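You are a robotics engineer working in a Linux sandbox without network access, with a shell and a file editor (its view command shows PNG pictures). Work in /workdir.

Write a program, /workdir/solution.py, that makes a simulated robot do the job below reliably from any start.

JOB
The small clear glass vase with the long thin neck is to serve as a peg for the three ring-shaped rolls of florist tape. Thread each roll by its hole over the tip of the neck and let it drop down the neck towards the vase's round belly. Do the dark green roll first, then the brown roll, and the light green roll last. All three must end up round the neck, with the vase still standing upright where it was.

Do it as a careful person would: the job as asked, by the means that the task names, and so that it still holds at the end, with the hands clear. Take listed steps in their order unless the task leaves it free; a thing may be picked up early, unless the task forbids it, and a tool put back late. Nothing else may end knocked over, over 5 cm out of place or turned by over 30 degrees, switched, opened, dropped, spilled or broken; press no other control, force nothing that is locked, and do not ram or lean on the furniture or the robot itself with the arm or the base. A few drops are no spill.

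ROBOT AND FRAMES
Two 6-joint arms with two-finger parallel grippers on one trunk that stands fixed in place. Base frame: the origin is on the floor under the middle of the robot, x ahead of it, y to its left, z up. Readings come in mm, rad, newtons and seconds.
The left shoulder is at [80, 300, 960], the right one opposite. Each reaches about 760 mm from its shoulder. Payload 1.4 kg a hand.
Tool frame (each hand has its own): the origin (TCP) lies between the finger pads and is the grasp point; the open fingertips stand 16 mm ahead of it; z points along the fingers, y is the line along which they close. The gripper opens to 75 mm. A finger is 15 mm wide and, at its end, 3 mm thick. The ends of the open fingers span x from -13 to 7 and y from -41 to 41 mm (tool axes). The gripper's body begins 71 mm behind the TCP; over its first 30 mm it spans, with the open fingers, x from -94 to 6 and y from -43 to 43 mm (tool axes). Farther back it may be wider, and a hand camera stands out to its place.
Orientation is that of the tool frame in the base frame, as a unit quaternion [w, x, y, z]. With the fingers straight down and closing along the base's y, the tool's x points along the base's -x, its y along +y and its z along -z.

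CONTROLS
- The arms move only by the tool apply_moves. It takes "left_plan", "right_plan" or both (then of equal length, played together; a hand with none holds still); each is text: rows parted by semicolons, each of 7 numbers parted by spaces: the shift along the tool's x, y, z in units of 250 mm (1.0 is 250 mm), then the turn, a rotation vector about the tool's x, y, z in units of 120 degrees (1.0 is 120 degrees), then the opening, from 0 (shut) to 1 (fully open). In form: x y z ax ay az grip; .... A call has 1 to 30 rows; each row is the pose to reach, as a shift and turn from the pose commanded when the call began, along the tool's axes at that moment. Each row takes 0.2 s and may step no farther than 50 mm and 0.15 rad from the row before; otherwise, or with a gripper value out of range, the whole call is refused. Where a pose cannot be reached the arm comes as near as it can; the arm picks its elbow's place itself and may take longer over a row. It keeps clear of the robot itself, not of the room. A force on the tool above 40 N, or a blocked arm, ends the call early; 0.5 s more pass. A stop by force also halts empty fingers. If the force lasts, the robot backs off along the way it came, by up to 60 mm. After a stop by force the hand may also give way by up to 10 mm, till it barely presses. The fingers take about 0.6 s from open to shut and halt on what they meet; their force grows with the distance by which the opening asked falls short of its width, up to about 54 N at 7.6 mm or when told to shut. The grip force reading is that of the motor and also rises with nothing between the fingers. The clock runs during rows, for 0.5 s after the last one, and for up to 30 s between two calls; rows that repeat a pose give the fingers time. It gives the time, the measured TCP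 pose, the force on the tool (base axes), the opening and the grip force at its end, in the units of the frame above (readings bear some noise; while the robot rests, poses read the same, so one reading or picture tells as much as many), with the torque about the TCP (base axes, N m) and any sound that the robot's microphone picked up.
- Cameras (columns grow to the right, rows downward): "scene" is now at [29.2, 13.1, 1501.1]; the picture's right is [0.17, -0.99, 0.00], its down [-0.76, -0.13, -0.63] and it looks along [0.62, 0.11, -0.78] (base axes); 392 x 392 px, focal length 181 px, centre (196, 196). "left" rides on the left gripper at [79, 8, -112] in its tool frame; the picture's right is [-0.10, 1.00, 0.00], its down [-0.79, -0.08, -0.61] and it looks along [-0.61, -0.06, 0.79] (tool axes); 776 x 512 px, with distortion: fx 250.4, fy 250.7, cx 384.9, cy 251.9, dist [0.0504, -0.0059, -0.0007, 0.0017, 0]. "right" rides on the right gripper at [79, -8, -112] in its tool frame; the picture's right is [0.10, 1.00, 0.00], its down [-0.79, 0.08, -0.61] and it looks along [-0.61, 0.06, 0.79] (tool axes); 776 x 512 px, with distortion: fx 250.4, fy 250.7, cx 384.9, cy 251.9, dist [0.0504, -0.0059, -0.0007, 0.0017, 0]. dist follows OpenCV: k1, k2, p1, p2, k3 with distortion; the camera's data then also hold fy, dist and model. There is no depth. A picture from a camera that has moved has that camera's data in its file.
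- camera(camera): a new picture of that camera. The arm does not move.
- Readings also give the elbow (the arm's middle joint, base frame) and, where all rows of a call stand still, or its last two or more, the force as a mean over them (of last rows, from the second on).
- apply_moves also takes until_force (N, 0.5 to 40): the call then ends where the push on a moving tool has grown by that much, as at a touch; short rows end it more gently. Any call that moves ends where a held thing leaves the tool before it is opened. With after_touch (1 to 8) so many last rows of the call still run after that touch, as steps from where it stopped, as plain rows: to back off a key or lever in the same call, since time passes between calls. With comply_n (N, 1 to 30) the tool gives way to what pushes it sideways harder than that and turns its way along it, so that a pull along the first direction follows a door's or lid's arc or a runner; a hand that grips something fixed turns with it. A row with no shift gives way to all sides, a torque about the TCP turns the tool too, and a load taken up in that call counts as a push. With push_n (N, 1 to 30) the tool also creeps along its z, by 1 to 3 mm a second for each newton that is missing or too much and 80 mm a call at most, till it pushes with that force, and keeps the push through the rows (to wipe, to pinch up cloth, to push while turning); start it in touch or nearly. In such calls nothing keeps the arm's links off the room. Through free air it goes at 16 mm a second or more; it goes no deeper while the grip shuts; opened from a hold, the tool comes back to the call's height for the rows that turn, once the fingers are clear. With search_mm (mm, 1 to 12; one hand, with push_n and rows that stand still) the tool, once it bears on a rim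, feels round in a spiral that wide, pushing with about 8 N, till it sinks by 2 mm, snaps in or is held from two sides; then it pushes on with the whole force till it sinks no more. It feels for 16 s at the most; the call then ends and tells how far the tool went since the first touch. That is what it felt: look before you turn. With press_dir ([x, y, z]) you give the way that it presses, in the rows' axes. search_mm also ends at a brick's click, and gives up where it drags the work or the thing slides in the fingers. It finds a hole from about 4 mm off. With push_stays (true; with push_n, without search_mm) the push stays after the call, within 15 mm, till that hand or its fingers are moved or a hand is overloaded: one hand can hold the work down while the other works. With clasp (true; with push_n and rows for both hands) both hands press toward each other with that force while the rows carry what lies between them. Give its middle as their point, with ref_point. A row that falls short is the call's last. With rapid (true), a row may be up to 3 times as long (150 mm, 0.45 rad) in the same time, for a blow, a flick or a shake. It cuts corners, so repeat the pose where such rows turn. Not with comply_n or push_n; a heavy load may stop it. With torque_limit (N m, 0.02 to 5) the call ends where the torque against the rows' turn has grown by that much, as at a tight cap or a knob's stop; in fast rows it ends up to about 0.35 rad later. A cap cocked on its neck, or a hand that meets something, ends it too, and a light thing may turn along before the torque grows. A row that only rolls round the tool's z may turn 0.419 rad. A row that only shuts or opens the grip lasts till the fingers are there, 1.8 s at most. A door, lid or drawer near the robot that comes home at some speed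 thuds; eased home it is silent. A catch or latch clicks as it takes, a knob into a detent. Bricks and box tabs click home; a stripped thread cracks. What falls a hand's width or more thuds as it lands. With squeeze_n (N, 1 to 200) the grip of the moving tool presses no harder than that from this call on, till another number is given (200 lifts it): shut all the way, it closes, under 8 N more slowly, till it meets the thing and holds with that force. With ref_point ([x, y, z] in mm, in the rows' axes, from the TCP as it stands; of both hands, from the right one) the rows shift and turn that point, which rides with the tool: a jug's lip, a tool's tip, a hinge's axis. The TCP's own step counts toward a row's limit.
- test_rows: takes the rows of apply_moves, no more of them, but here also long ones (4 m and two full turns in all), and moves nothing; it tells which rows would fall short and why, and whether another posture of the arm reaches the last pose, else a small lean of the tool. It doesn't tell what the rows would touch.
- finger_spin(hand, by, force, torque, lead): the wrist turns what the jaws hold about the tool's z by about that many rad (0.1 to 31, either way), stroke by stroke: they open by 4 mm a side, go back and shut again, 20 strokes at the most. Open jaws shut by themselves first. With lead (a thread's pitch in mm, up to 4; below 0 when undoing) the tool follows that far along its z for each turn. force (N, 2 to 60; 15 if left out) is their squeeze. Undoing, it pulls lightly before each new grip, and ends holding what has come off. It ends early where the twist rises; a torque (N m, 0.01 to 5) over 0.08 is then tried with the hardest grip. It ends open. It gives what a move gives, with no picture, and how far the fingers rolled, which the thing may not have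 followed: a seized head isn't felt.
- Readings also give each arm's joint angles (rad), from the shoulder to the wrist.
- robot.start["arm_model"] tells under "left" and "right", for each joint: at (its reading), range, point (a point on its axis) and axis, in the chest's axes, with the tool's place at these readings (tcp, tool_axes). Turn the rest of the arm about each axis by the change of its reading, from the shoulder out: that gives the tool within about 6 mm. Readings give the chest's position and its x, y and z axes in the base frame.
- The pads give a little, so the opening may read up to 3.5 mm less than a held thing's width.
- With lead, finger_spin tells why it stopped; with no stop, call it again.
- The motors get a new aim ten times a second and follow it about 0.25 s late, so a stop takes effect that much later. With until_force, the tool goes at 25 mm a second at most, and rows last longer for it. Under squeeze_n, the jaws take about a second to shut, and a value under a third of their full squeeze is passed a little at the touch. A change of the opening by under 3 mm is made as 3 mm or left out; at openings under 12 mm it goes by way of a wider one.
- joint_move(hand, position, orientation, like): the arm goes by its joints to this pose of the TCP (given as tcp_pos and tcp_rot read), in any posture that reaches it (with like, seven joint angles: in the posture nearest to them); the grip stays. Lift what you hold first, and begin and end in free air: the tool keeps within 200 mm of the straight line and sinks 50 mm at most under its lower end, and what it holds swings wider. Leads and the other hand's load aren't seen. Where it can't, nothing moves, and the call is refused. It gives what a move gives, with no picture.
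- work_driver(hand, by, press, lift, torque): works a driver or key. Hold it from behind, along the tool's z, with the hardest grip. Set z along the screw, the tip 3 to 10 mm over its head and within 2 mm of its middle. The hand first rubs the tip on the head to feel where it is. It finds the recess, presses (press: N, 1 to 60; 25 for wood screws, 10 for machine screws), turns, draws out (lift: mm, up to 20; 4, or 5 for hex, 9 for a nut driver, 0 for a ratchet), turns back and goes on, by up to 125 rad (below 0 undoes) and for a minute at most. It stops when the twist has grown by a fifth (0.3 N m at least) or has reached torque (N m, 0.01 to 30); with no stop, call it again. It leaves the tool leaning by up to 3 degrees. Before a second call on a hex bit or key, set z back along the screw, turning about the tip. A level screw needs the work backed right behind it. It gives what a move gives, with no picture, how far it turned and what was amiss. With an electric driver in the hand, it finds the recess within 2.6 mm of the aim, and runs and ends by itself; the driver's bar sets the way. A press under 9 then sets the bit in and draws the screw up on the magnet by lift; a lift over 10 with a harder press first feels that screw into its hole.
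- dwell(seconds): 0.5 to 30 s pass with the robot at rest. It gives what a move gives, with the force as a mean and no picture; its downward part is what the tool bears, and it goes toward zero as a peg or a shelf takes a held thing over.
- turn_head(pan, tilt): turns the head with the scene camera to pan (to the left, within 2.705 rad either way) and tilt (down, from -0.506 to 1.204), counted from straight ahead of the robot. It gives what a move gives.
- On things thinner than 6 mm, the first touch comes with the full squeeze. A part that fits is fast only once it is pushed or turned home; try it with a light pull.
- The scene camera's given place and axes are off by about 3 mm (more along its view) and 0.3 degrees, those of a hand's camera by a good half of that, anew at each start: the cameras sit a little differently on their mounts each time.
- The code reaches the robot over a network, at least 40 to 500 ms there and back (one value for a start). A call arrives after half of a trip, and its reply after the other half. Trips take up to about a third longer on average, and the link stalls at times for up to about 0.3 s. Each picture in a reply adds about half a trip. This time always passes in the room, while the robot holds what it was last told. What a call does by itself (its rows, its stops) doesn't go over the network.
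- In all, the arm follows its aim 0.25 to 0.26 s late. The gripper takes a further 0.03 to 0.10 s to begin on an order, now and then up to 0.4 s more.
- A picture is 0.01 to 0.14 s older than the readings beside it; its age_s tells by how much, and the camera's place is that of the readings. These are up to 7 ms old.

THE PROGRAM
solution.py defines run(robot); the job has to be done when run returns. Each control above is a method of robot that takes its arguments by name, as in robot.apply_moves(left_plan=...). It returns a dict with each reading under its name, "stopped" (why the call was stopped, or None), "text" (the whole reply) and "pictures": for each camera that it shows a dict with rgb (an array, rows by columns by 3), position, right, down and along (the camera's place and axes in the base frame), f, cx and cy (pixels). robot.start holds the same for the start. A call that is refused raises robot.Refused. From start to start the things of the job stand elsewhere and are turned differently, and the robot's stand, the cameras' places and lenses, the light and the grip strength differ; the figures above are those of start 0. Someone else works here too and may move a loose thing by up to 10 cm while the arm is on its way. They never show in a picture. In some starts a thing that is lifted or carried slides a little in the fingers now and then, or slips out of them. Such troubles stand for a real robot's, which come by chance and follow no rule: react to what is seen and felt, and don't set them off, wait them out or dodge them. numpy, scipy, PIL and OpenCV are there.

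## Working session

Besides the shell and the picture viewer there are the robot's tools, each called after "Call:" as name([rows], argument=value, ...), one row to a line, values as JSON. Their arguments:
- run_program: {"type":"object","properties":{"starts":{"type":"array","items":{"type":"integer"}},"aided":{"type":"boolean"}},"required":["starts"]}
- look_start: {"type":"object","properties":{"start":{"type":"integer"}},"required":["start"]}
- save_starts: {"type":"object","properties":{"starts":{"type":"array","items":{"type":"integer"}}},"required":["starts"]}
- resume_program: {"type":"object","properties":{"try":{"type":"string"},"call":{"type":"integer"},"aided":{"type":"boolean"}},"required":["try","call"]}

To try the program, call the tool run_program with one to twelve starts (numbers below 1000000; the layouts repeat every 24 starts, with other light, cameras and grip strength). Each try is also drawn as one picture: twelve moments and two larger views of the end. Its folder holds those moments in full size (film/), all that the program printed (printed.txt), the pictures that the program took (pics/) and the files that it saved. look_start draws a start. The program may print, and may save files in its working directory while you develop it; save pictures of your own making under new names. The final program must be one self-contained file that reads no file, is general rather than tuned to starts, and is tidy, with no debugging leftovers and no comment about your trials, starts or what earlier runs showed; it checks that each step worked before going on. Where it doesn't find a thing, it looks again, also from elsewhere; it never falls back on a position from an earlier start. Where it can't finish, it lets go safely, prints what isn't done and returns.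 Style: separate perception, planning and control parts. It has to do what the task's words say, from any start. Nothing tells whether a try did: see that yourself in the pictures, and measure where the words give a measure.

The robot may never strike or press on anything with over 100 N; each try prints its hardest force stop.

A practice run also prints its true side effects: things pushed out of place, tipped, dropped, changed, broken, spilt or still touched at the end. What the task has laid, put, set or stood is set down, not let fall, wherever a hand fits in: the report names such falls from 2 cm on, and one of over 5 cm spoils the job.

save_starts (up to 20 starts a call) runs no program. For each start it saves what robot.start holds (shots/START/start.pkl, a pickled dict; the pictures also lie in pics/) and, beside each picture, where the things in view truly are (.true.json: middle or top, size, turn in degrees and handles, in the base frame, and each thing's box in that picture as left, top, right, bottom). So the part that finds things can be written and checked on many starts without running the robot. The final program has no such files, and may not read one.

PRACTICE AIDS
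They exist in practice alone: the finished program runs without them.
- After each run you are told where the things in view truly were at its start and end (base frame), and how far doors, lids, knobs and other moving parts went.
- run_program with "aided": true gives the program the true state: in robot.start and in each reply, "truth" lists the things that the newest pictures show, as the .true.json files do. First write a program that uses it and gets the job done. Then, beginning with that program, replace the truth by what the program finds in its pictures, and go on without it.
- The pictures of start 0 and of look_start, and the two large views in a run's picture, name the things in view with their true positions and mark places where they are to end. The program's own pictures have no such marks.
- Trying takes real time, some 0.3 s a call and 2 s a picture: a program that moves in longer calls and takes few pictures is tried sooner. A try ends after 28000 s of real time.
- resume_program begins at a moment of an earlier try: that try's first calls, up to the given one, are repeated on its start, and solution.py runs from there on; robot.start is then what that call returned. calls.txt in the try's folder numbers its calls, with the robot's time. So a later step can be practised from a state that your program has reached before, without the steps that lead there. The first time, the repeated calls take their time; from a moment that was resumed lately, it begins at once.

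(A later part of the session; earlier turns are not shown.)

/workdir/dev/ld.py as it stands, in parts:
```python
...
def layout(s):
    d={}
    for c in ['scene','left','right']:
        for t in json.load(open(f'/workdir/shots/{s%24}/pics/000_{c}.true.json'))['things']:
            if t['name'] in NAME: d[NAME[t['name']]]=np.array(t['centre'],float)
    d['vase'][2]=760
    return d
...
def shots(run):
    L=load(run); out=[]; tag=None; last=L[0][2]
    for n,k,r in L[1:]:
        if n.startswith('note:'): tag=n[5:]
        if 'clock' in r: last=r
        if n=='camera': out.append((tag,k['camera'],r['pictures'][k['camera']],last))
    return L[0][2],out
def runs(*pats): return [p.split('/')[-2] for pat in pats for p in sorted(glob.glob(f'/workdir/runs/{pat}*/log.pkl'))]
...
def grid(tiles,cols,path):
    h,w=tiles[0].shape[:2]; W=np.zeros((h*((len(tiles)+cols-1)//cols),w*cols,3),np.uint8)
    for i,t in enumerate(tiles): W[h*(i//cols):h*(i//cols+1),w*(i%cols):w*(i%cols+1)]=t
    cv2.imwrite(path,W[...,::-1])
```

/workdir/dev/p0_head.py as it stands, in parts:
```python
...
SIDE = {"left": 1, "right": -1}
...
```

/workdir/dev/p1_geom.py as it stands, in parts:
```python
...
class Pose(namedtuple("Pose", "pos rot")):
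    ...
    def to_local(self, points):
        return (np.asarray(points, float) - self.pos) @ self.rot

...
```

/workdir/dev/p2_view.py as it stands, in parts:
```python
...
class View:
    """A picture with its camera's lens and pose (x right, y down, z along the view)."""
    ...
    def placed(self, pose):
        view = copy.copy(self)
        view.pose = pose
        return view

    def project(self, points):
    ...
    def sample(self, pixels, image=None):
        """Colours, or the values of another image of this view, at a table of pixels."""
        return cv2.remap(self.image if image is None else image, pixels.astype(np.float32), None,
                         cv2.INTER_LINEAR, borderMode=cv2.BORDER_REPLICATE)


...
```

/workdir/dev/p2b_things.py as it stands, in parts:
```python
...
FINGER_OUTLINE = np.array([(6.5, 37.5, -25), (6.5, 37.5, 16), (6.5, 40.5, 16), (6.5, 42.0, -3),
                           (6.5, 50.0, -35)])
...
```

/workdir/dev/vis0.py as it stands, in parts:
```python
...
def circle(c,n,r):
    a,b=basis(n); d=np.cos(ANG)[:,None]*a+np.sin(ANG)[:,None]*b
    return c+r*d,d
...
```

View /tmp/a.png

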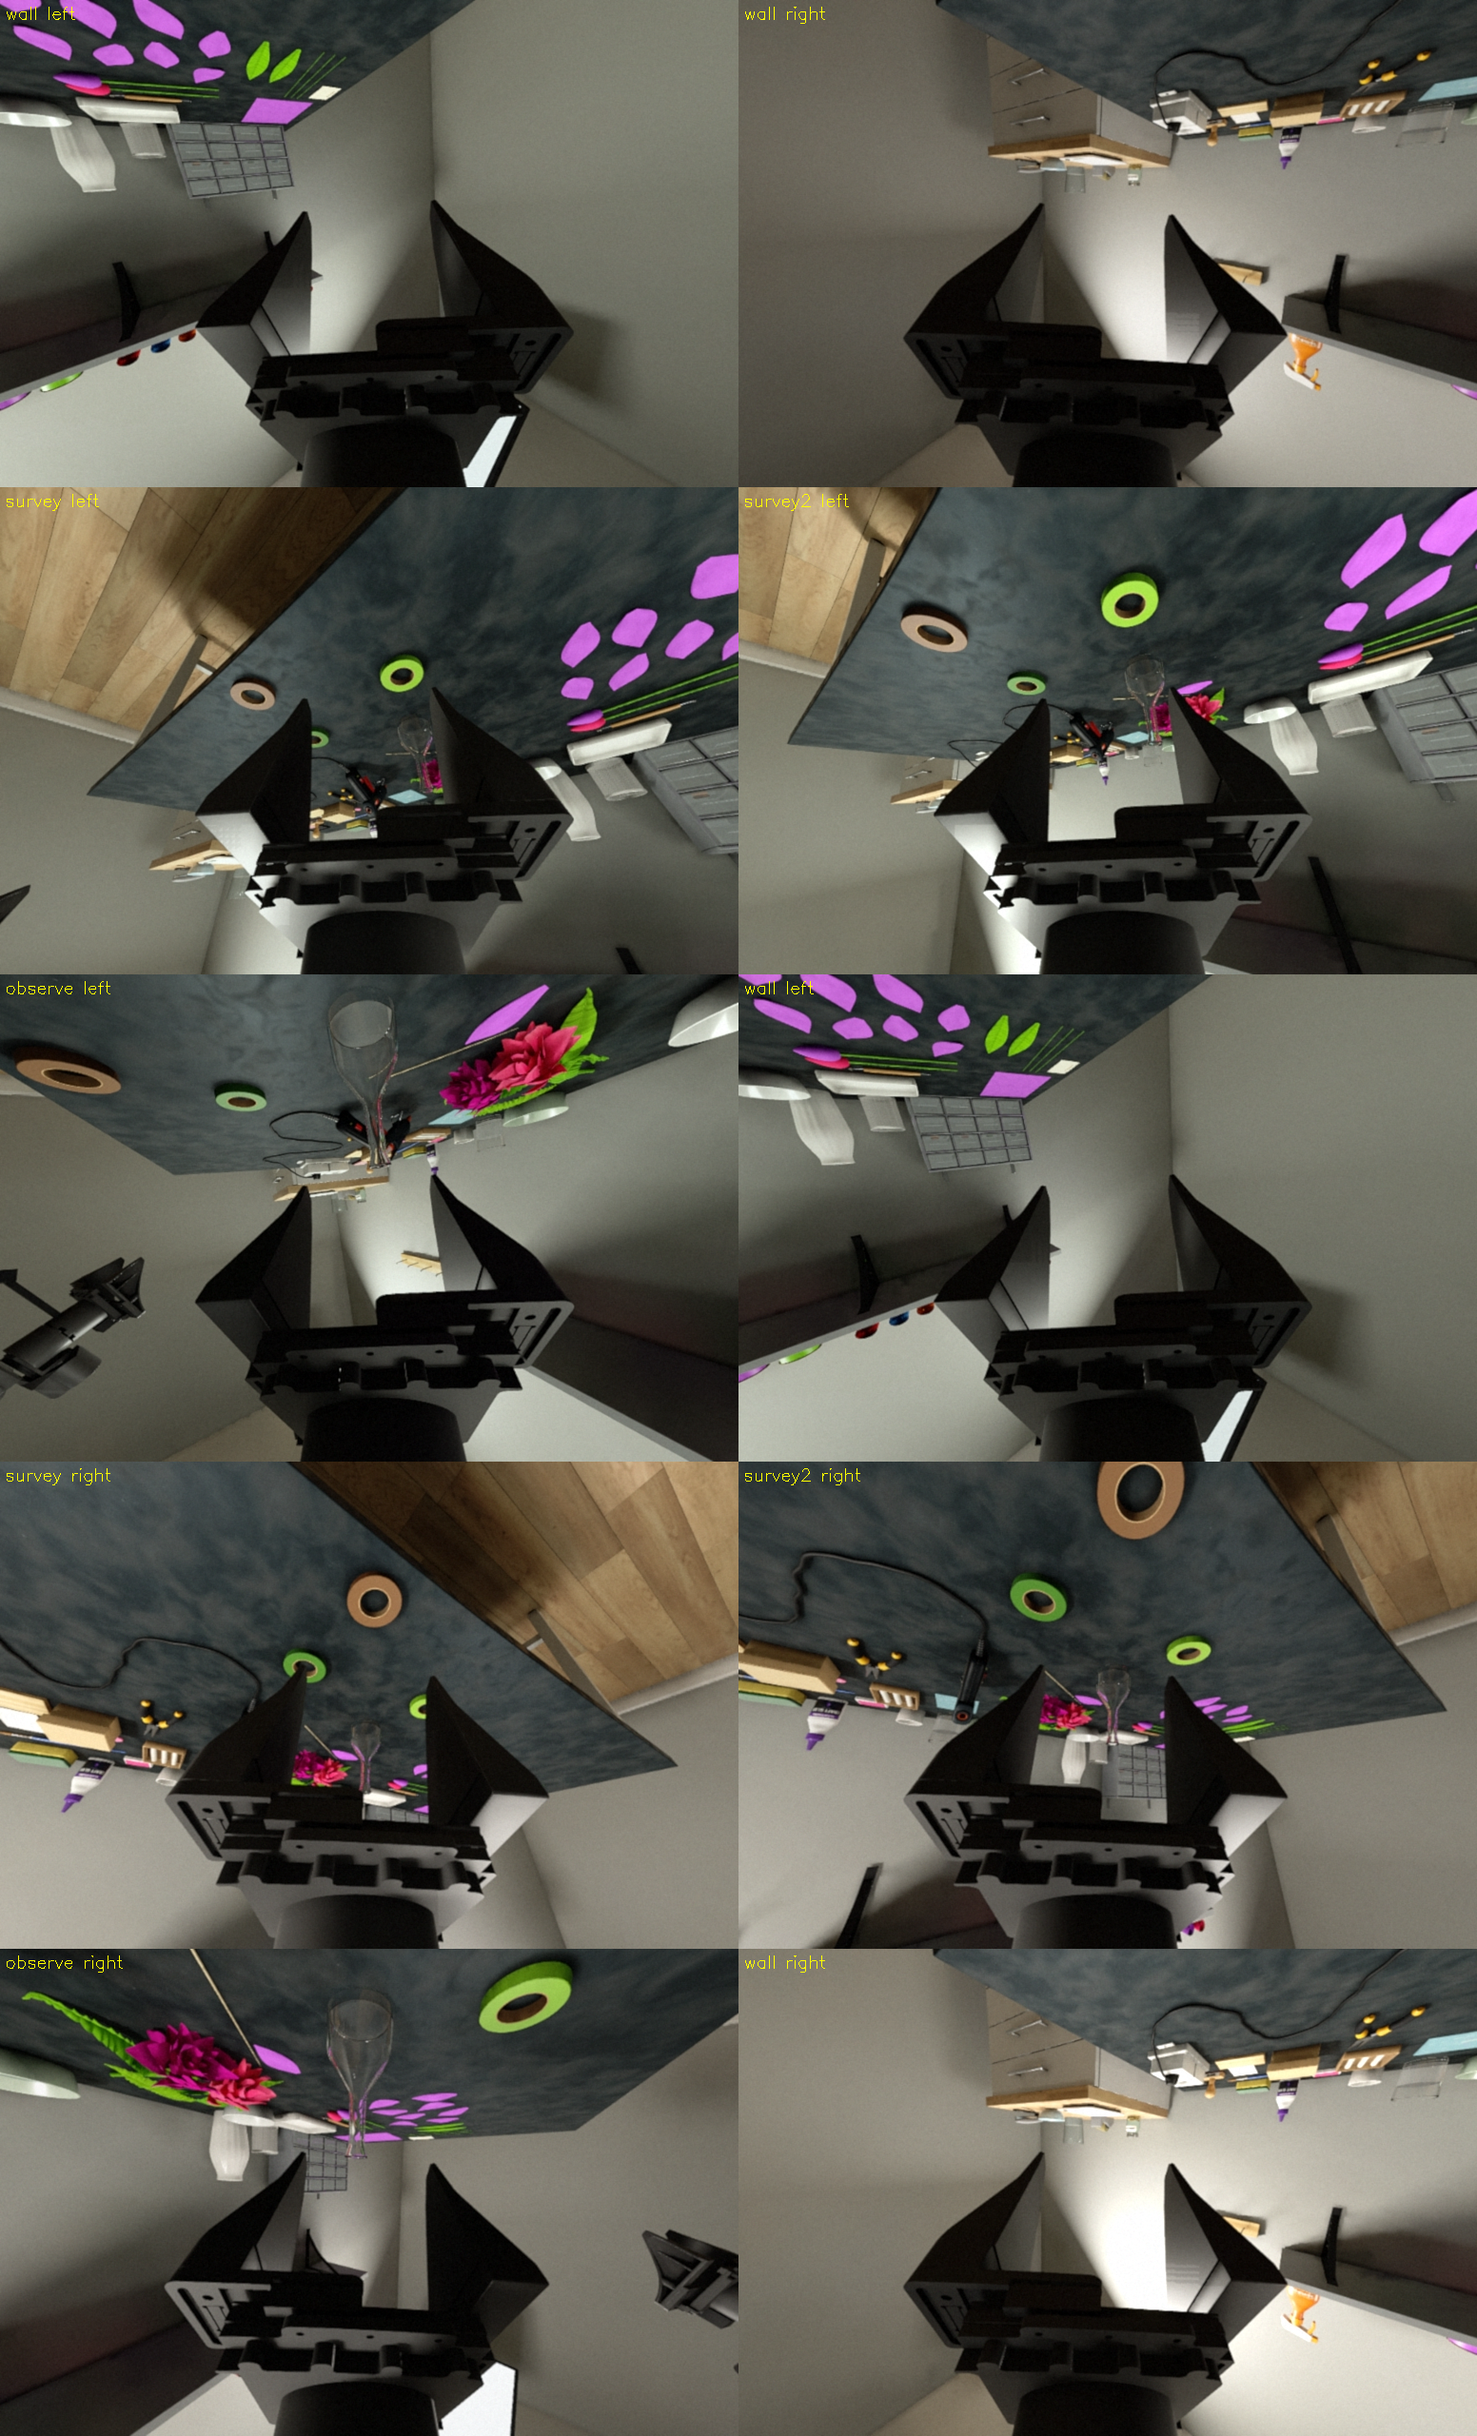

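```bash
cd /workdir/dev; cat > lib.py <<'E'
from ld import *
import time
exec(''.join(open('/workdir/dev/'+f).read() for f in ['p0_head.py','p1_geom.py','p2_view.py','p2b_things.py']))
def readpose(r,h):
    w,x,y,z=r[h+'_tcp_rot']; return Pose(np.array(r[h+'_tcp_pos'],float),Rotation.from_quat([x,y,z,w]).as_matrix())
def mount_of(st,h):
    p=View(st['pictures'][h]).pose; r=readpose(st,h); return Pose(r.to_local(p.pos),r.rot.T@p.rot)
def dots(im,px,col,sc=1,o=(0,0),r=1):
    for p in np.reshape(px,(-1,2)): cv2.circle(im,tuple(int(v) for v in np.clip((p-o+0.5)*sc,-9999,9999)),r,col,-1)
def zoom(rgb,x0,y0,w,h,sc,gamma=1):
    pad=cv2.copyMakeBorder(rgb,400,400,400,400,0)
    c=pad[y0+400:y0+400+h,x0+400:x0+400+w]; c=(255*(c/255.)**gamma).astype(np.uint8)
    return cv2.resize(c,None,fx=sc,fy=sc,interpolation=cv2.INTER_CUBIC)
E
cat > v2.py <<'E'
from lib import *
tiles=[]
for run in runs('007')[:3]:
    st,S=shots(run)
    for tag,c,p,last in S[:2]:
        m=mount_of(st,c); v=View(p).placed(m); print(run,c,m.pos,last[c+'_grip_width'])
        im=zoom(p['rgb'],170,190,450,200,2,0.6)
        for s in (1,-1): dots(im,v.project(FINGER_OUTLINE*[1,s,1]),(255,0,0),2,(170,190),2)
        tiles.append(im)
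grid(tiles,2,'/tmp/a.png')
E
python3 v2.py
```

```text
007_start100 left [  78.3    8.3 -112.3] 75.0
007_start100 right [  79.7   -7.5 -112.3] 75.0
007_start101 left [  79.5    8.1 -112. ] 75.0
007_start101 right [  79.    -8.2 -112.4] 75.0
007_start102 left [  78.2    7.  -112.3] 75.0
007_start102 right [  78.6   -7.4 -112.2] 75.0
```

View /tmp/a.png

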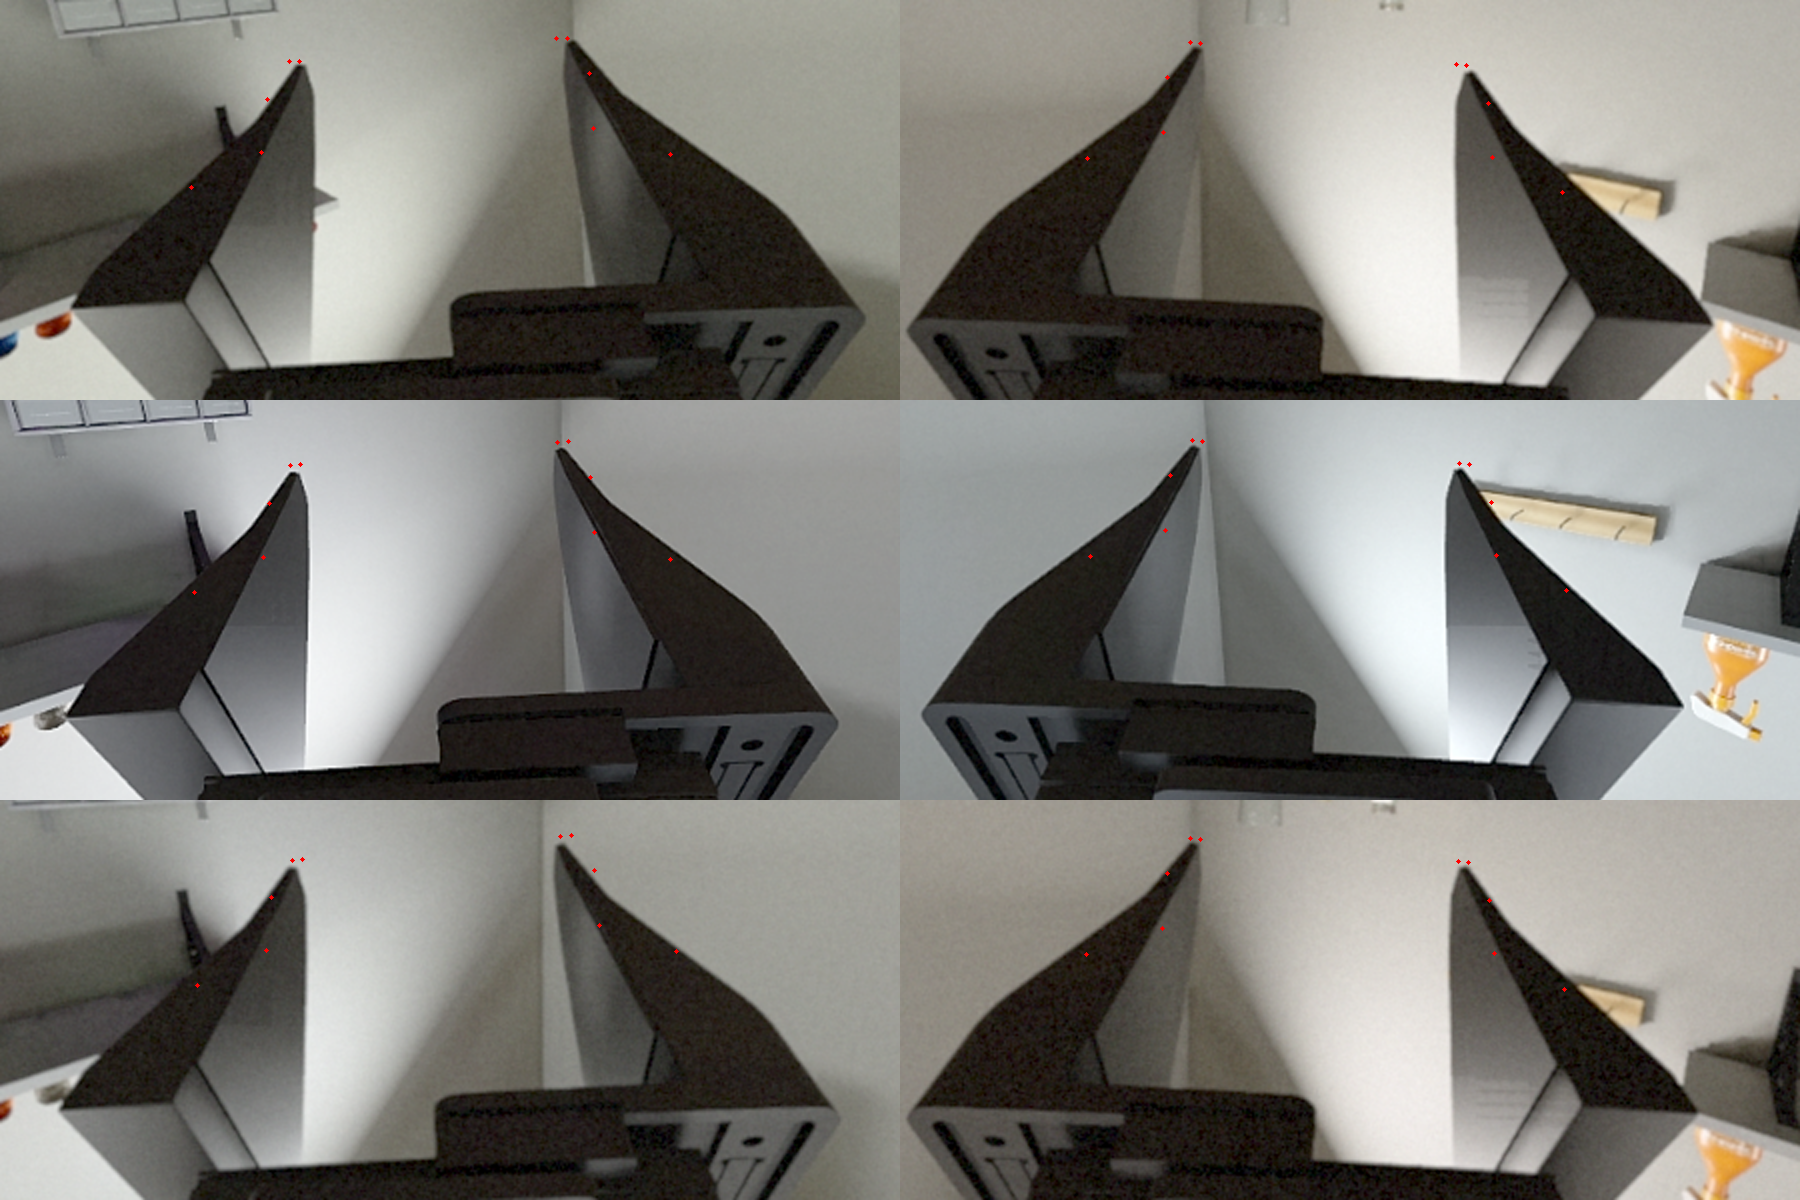

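```bash
cd /workdir/dev; cat > v3.py <<'E'
from lib import *
ys,zs=np.arange(-62,62.01,.125),np.arange(22,-45,-.125)
Y,Z=np.meshgrid(ys,zs); P=np.dstack([np.full_like(Y,6.5),Y,Z])
D=[]
for run in runs('006','007'):
    st,S=shots(run)
    for tag,c,p,last in S[:2]:
        m=mount_of(st,c); v=View(p).placed(m); tips=[]
        for s in (1,-1):
            g=v.project([6.5,39*s,15.]); o=np.mgrid[-10:10:.25,-10:10:.25][::-1].transpose(1,2,0)
            b=v.sample(g+o).mean(2); wall=np.median(b[:8]); dark=b<(wall+b.min())/2
            r=np.argmax(dark.any(1)); tips.append([ (g+o)[r:r+6][dark[r:r+6]][:,0].mean(), (g+o)[r,0,1]])
        D.append((run,c,v,np.array(tips)))
def res(x):
    tip=np.array([[6.5,x[0],x[1]],[6.5,-x[0],x[1]]]); o=x[2:].reshape(-1,3)
    return np.r_[np.concatenate([(v.project(tip-d)-t).ravel()/.4 for (_,_,v,t),d in zip(D,o)]),o.ravel()/2]
r=least_squares(res,np.r_[39,15,np.zeros(3*len(D))]); print(r.x[:2], r.fun[:4*len(D)].std()); O=r.x[2:].reshape(-1,3); print(O.mean(0),O.std(0),abs(O).max(0))
M=np.mean([v.sample(v.project(P-d)).mean(2) for (_,_,v,t),d in zip(D,O)],0)
im=np.dstack([np.clip(255*(M/200)**.6,0,255)]*3).astype(np.uint8)
for y in range(-60,61,5): im[:,int((y+62)*8)][::4]=(255,0,0) if y%10==0 else (0,160,255)
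for z in range(-40,21,5): im[int((22-z)*8)][::4]=(255,0,0) if z%10==0 else (0,160,255)
grid([cv2.resize(im,None,fx=1.7,fy=1.7)],1,'/tmp/a.png')
np.set_printoptions(precision=2)
for z in [15,14,12,10,5,0,-5,-10,-15,-20,-25,-30,-35]:
    row=M[int((22-z)*8)]; g=np.gradient(cv2.GaussianBlur(row[None],(0,0),1.5)[0]); out=[]
    for s in (1,-1):
        a=(ys*s>38)&(ys*s<62); out.append(ys[a][np.argmax(s*g[a])])
        a=(ys*s>35.5)&(ys*s<40); out.append(ys[a][np.argmin(s*g[a])])
    print(z,out)
E
python3 v3.py
```

```text
[38.9 13.6] 1.9894729297140927
[-0.1 -0.2 -0. ] [1.4 1.3 1.5] [3.8 4.1 2.9]
15 [np.float64(40.125), np.float64(38.625), np.float64(-40.0), np.float64(-38.5)]
14 [np.float64(40.125), np.float64(38.375), np.float64(-40.125), np.float64(-38.375)]
12 [np.float64(40.25), np.float64(36.875), np.float64(-40.125), np.float64(-36.75)]
10 [np.float64(40.5), np.float64(36.0), np.float64(-40.5), np.float64(-36.125)]
5 [np.float64(41.5), np.float64(37.25), np.float64(-41.375), np.float64(-37.25)]
0 [np.float64(42.375), np.float64(37.375), np.float64(-42.25), np.float64(-37.375)]
-5 [np.float64(43.25), np.float64(37.75), np.float64(-43.125), np.float64(-37.625)]
-10 [np.float64(44.125), np.float64(38.0), np.float64(-44.0), np.float64(-37.875)]
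-15 [np.float64(45.625), np.float64(38.375), np.float64(-45.5), np.float64(-38.25)]
-20 [np.float64(47.625), np.float64(38.625), np.float64(-47.5), np.float64(-38.5)]
-25 [np.float64(49.75), np.float64(38.875), np.float64(-49.625), np.float64(-38.875)]
-30 [np.float64(51.875), np.float64(39.25), np.float64(-51.75), np.float64(-39.125)]
-35 [np.float64(54.125), np.float64(39.625), np.float64(-53.875), np.float64(-39.5)]
```

View /tmp/a.png

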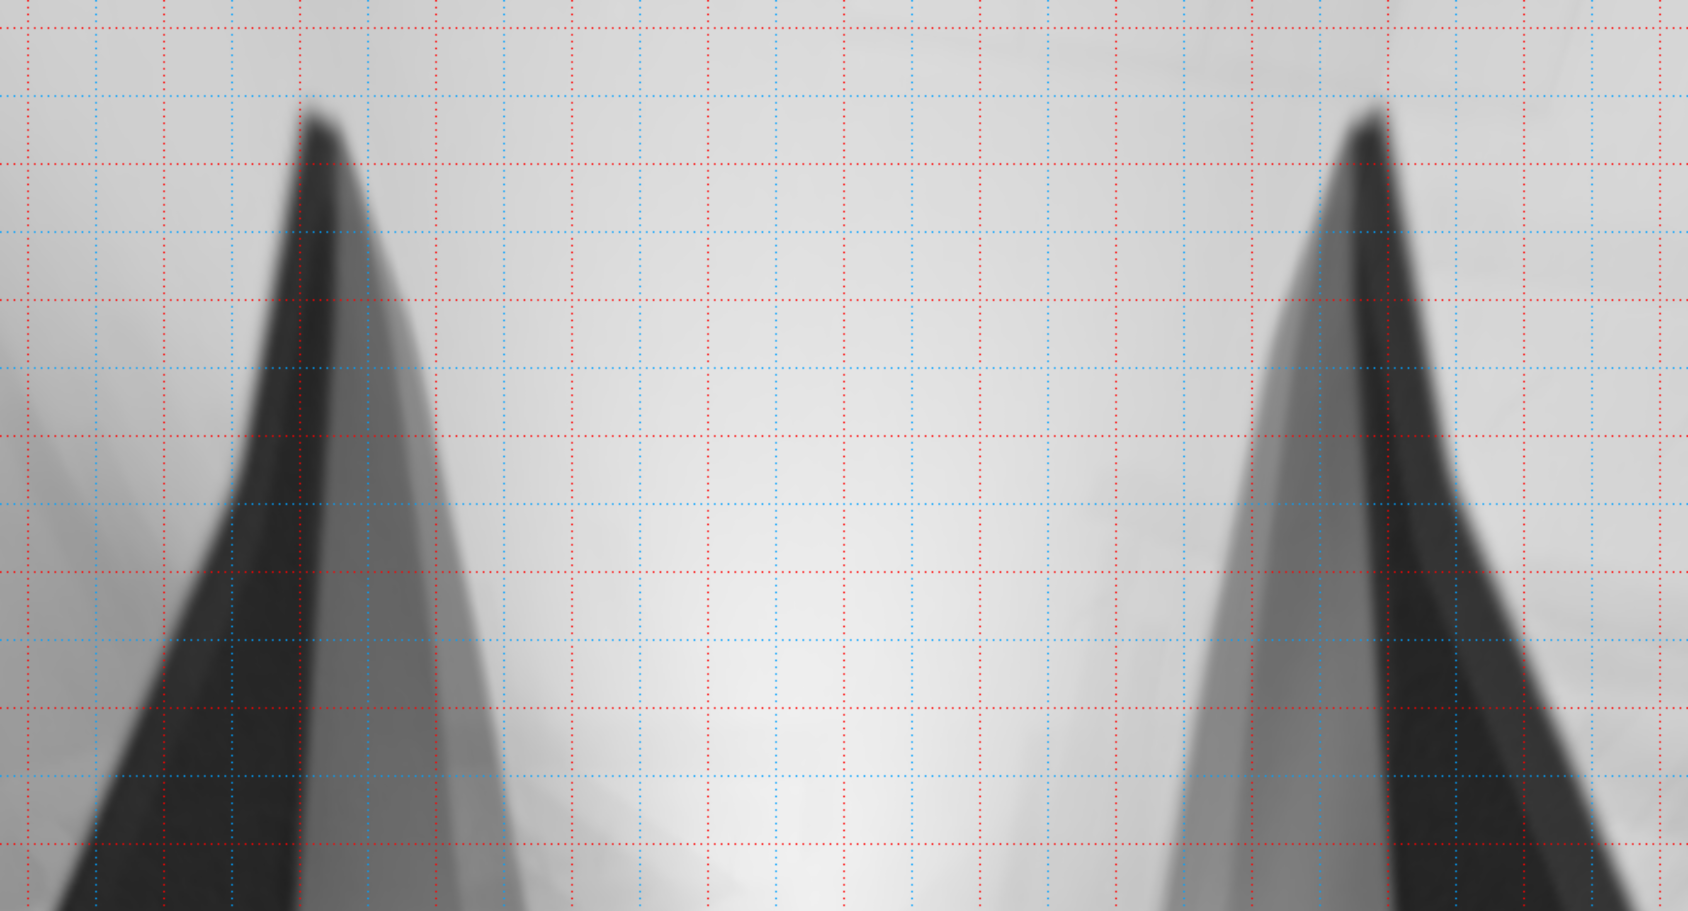

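```bash
cd /workdir/dev; cat > v3.py <<'E'
from lib import *
D=[]
for run in runs('006','007'):
    st,S=shots(run)
    for tag,c,p,last in S[:2]:
        m=mount_of(st,c); v=View(p).placed(m); tips=[]
        for s in (1,-1):
            g=v.project([6.5,39*s*SIDE[c],13.5]); o=np.mgrid[-12:12:.25,-12:12:.25][::-1].transpose(1,2,0)
            b=v.sample(g+o).mean(2); wall=np.median(b[:8]); dark=b<(wall+b.min())/2
            r=np.argmax(dark.any(1)); tips.append((g+o)[r:r+10][dark[r:r+10]].mean(0))
        D.append((run,c,v,np.array(tips)))
def res(x):
    tip=np.array([[5.5,x[0],x[1]],[5.5,x[2],x[3]]]); o=x[4:].reshape(-1,3)
    return np.r_[np.concatenate([(v.project(tip*[1,SIDE[c],1]-d)-t).ravel()/.4 for (_,c,v,t),d in zip(D,o)]),o.ravel()/2]
np.set_printoptions(precision=2)
r=least_squares(res,np.r_[39,15,-39,15,np.zeros(3*len(D))]); print(r.x[:4], r.fun[:4*len(D)].std()); O=r.x[4:].reshape(-1,3); print(O.mean(0),O.std(0),abs(O).max(0))
print(np.c_[O,r.fun[:4*len(D)].reshape(-1,4)*.4])
E
python3 v3.py
cat > v4.py <<'E'
from lib import *
tiles=[]
for run in runs('006','007')[:12]:
    st,S=shots(run); T=layout(num(run))
    for tag,c,p,last in S:
        if tag!='observe': continue
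        v=View(p); g=v.project(T['vase']+[0,0,75]).astype(int)
        tiles.append(zoom(p['rgb'],g[0]-60,g[1]-115,120,230,2,0.7)[::-1,::-1])
grid(tiles,8,'/tmp/a.png')
E
python3 v4.py
```

```text
[ 39.18  14.27 -39.03  13.41] 2.063813454620245
[-0.08 -0.19  0.  ] [1.45 1.29 1.46] [4.13 4.04 2.9 ]
[[-4.13 -4.04  1.37  0.39  5.67 -0.43 -5.8 ]
 [-1.34  0.34  0.53  0.05  0.05 -0.04 -0.04]
 [ 2.94 -0.82 -1.95  0.1  -0.28 -0.13  0.27]
 [ 0.98  0.43 -2.3  -0.05 -0.51  0.07  0.54]
 [-0.32 -2.19  0.19 -0.06 -0.16  0.01  0.17]
 [-1.04 -1.38  2.25  0.09 -0.12 -0.13  0.1 ]
 [ 1.07  0.66 -0.53  0.06  0.05 -0.04 -0.07]
 [ 1.36  1.04 -1.8  -0.05 -0.36  0.08  0.37]
 [ 0.98  1.66  0.13  0.01 -0.29  0.02  0.27]
 [-0.22  0.1   0.53  0.04 -0.13 -0.04  0.13]
 [-0.33 -0.84 -0.8  -0.02 -0.3  -0.    0.33]
 [-1.52 -2.45  1.26  0.08 -0.41 -0.14  0.43]
 [ 2.25  0.84 -0.89  0.09 -0.02 -0.08 -0.01]
 [ 0.57  0.19 -1.23 -0.02 -0.39  0.03  0.41]
 [ 0.03  1.64  1.65 -0.03  0.03  0.07 -0.06]
 [-1.35 -1.21 -0.08  0.03 -0.23 -0.06  0.26]
 [ 2.32 -0.29 -2.9   0.16  0.02 -0.18 -0.03]
 [-1.14  1.13  1.33  0.14 -0.54 -0.11  0.56]
 [-1.31 -0.08  0.99 -0.1  -0.43  0.11  0.45]
 [-0.79 -0.11 -2.38 -0.06 -0.14  0.06  0.2 ]
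 [ 0.14  0.86 -0.22 -0.01 -0.3   0.02  0.31]
 [ 0.76  0.68  0.77  0.02  0.02 -0.   -0.04]
 [-1.12  0.67  1.02 -0.08 -0.3   0.1   0.32]
 [ 0.26 -0.4   0.91  0.02 -0.   -0.03 -0.01]
 [-0.75 -0.51  2.9  -0.17 -0.45  0.16  0.44]
 [-0.28 -0.77 -0.74  0.01 -0.45 -0.03  0.48]]
```

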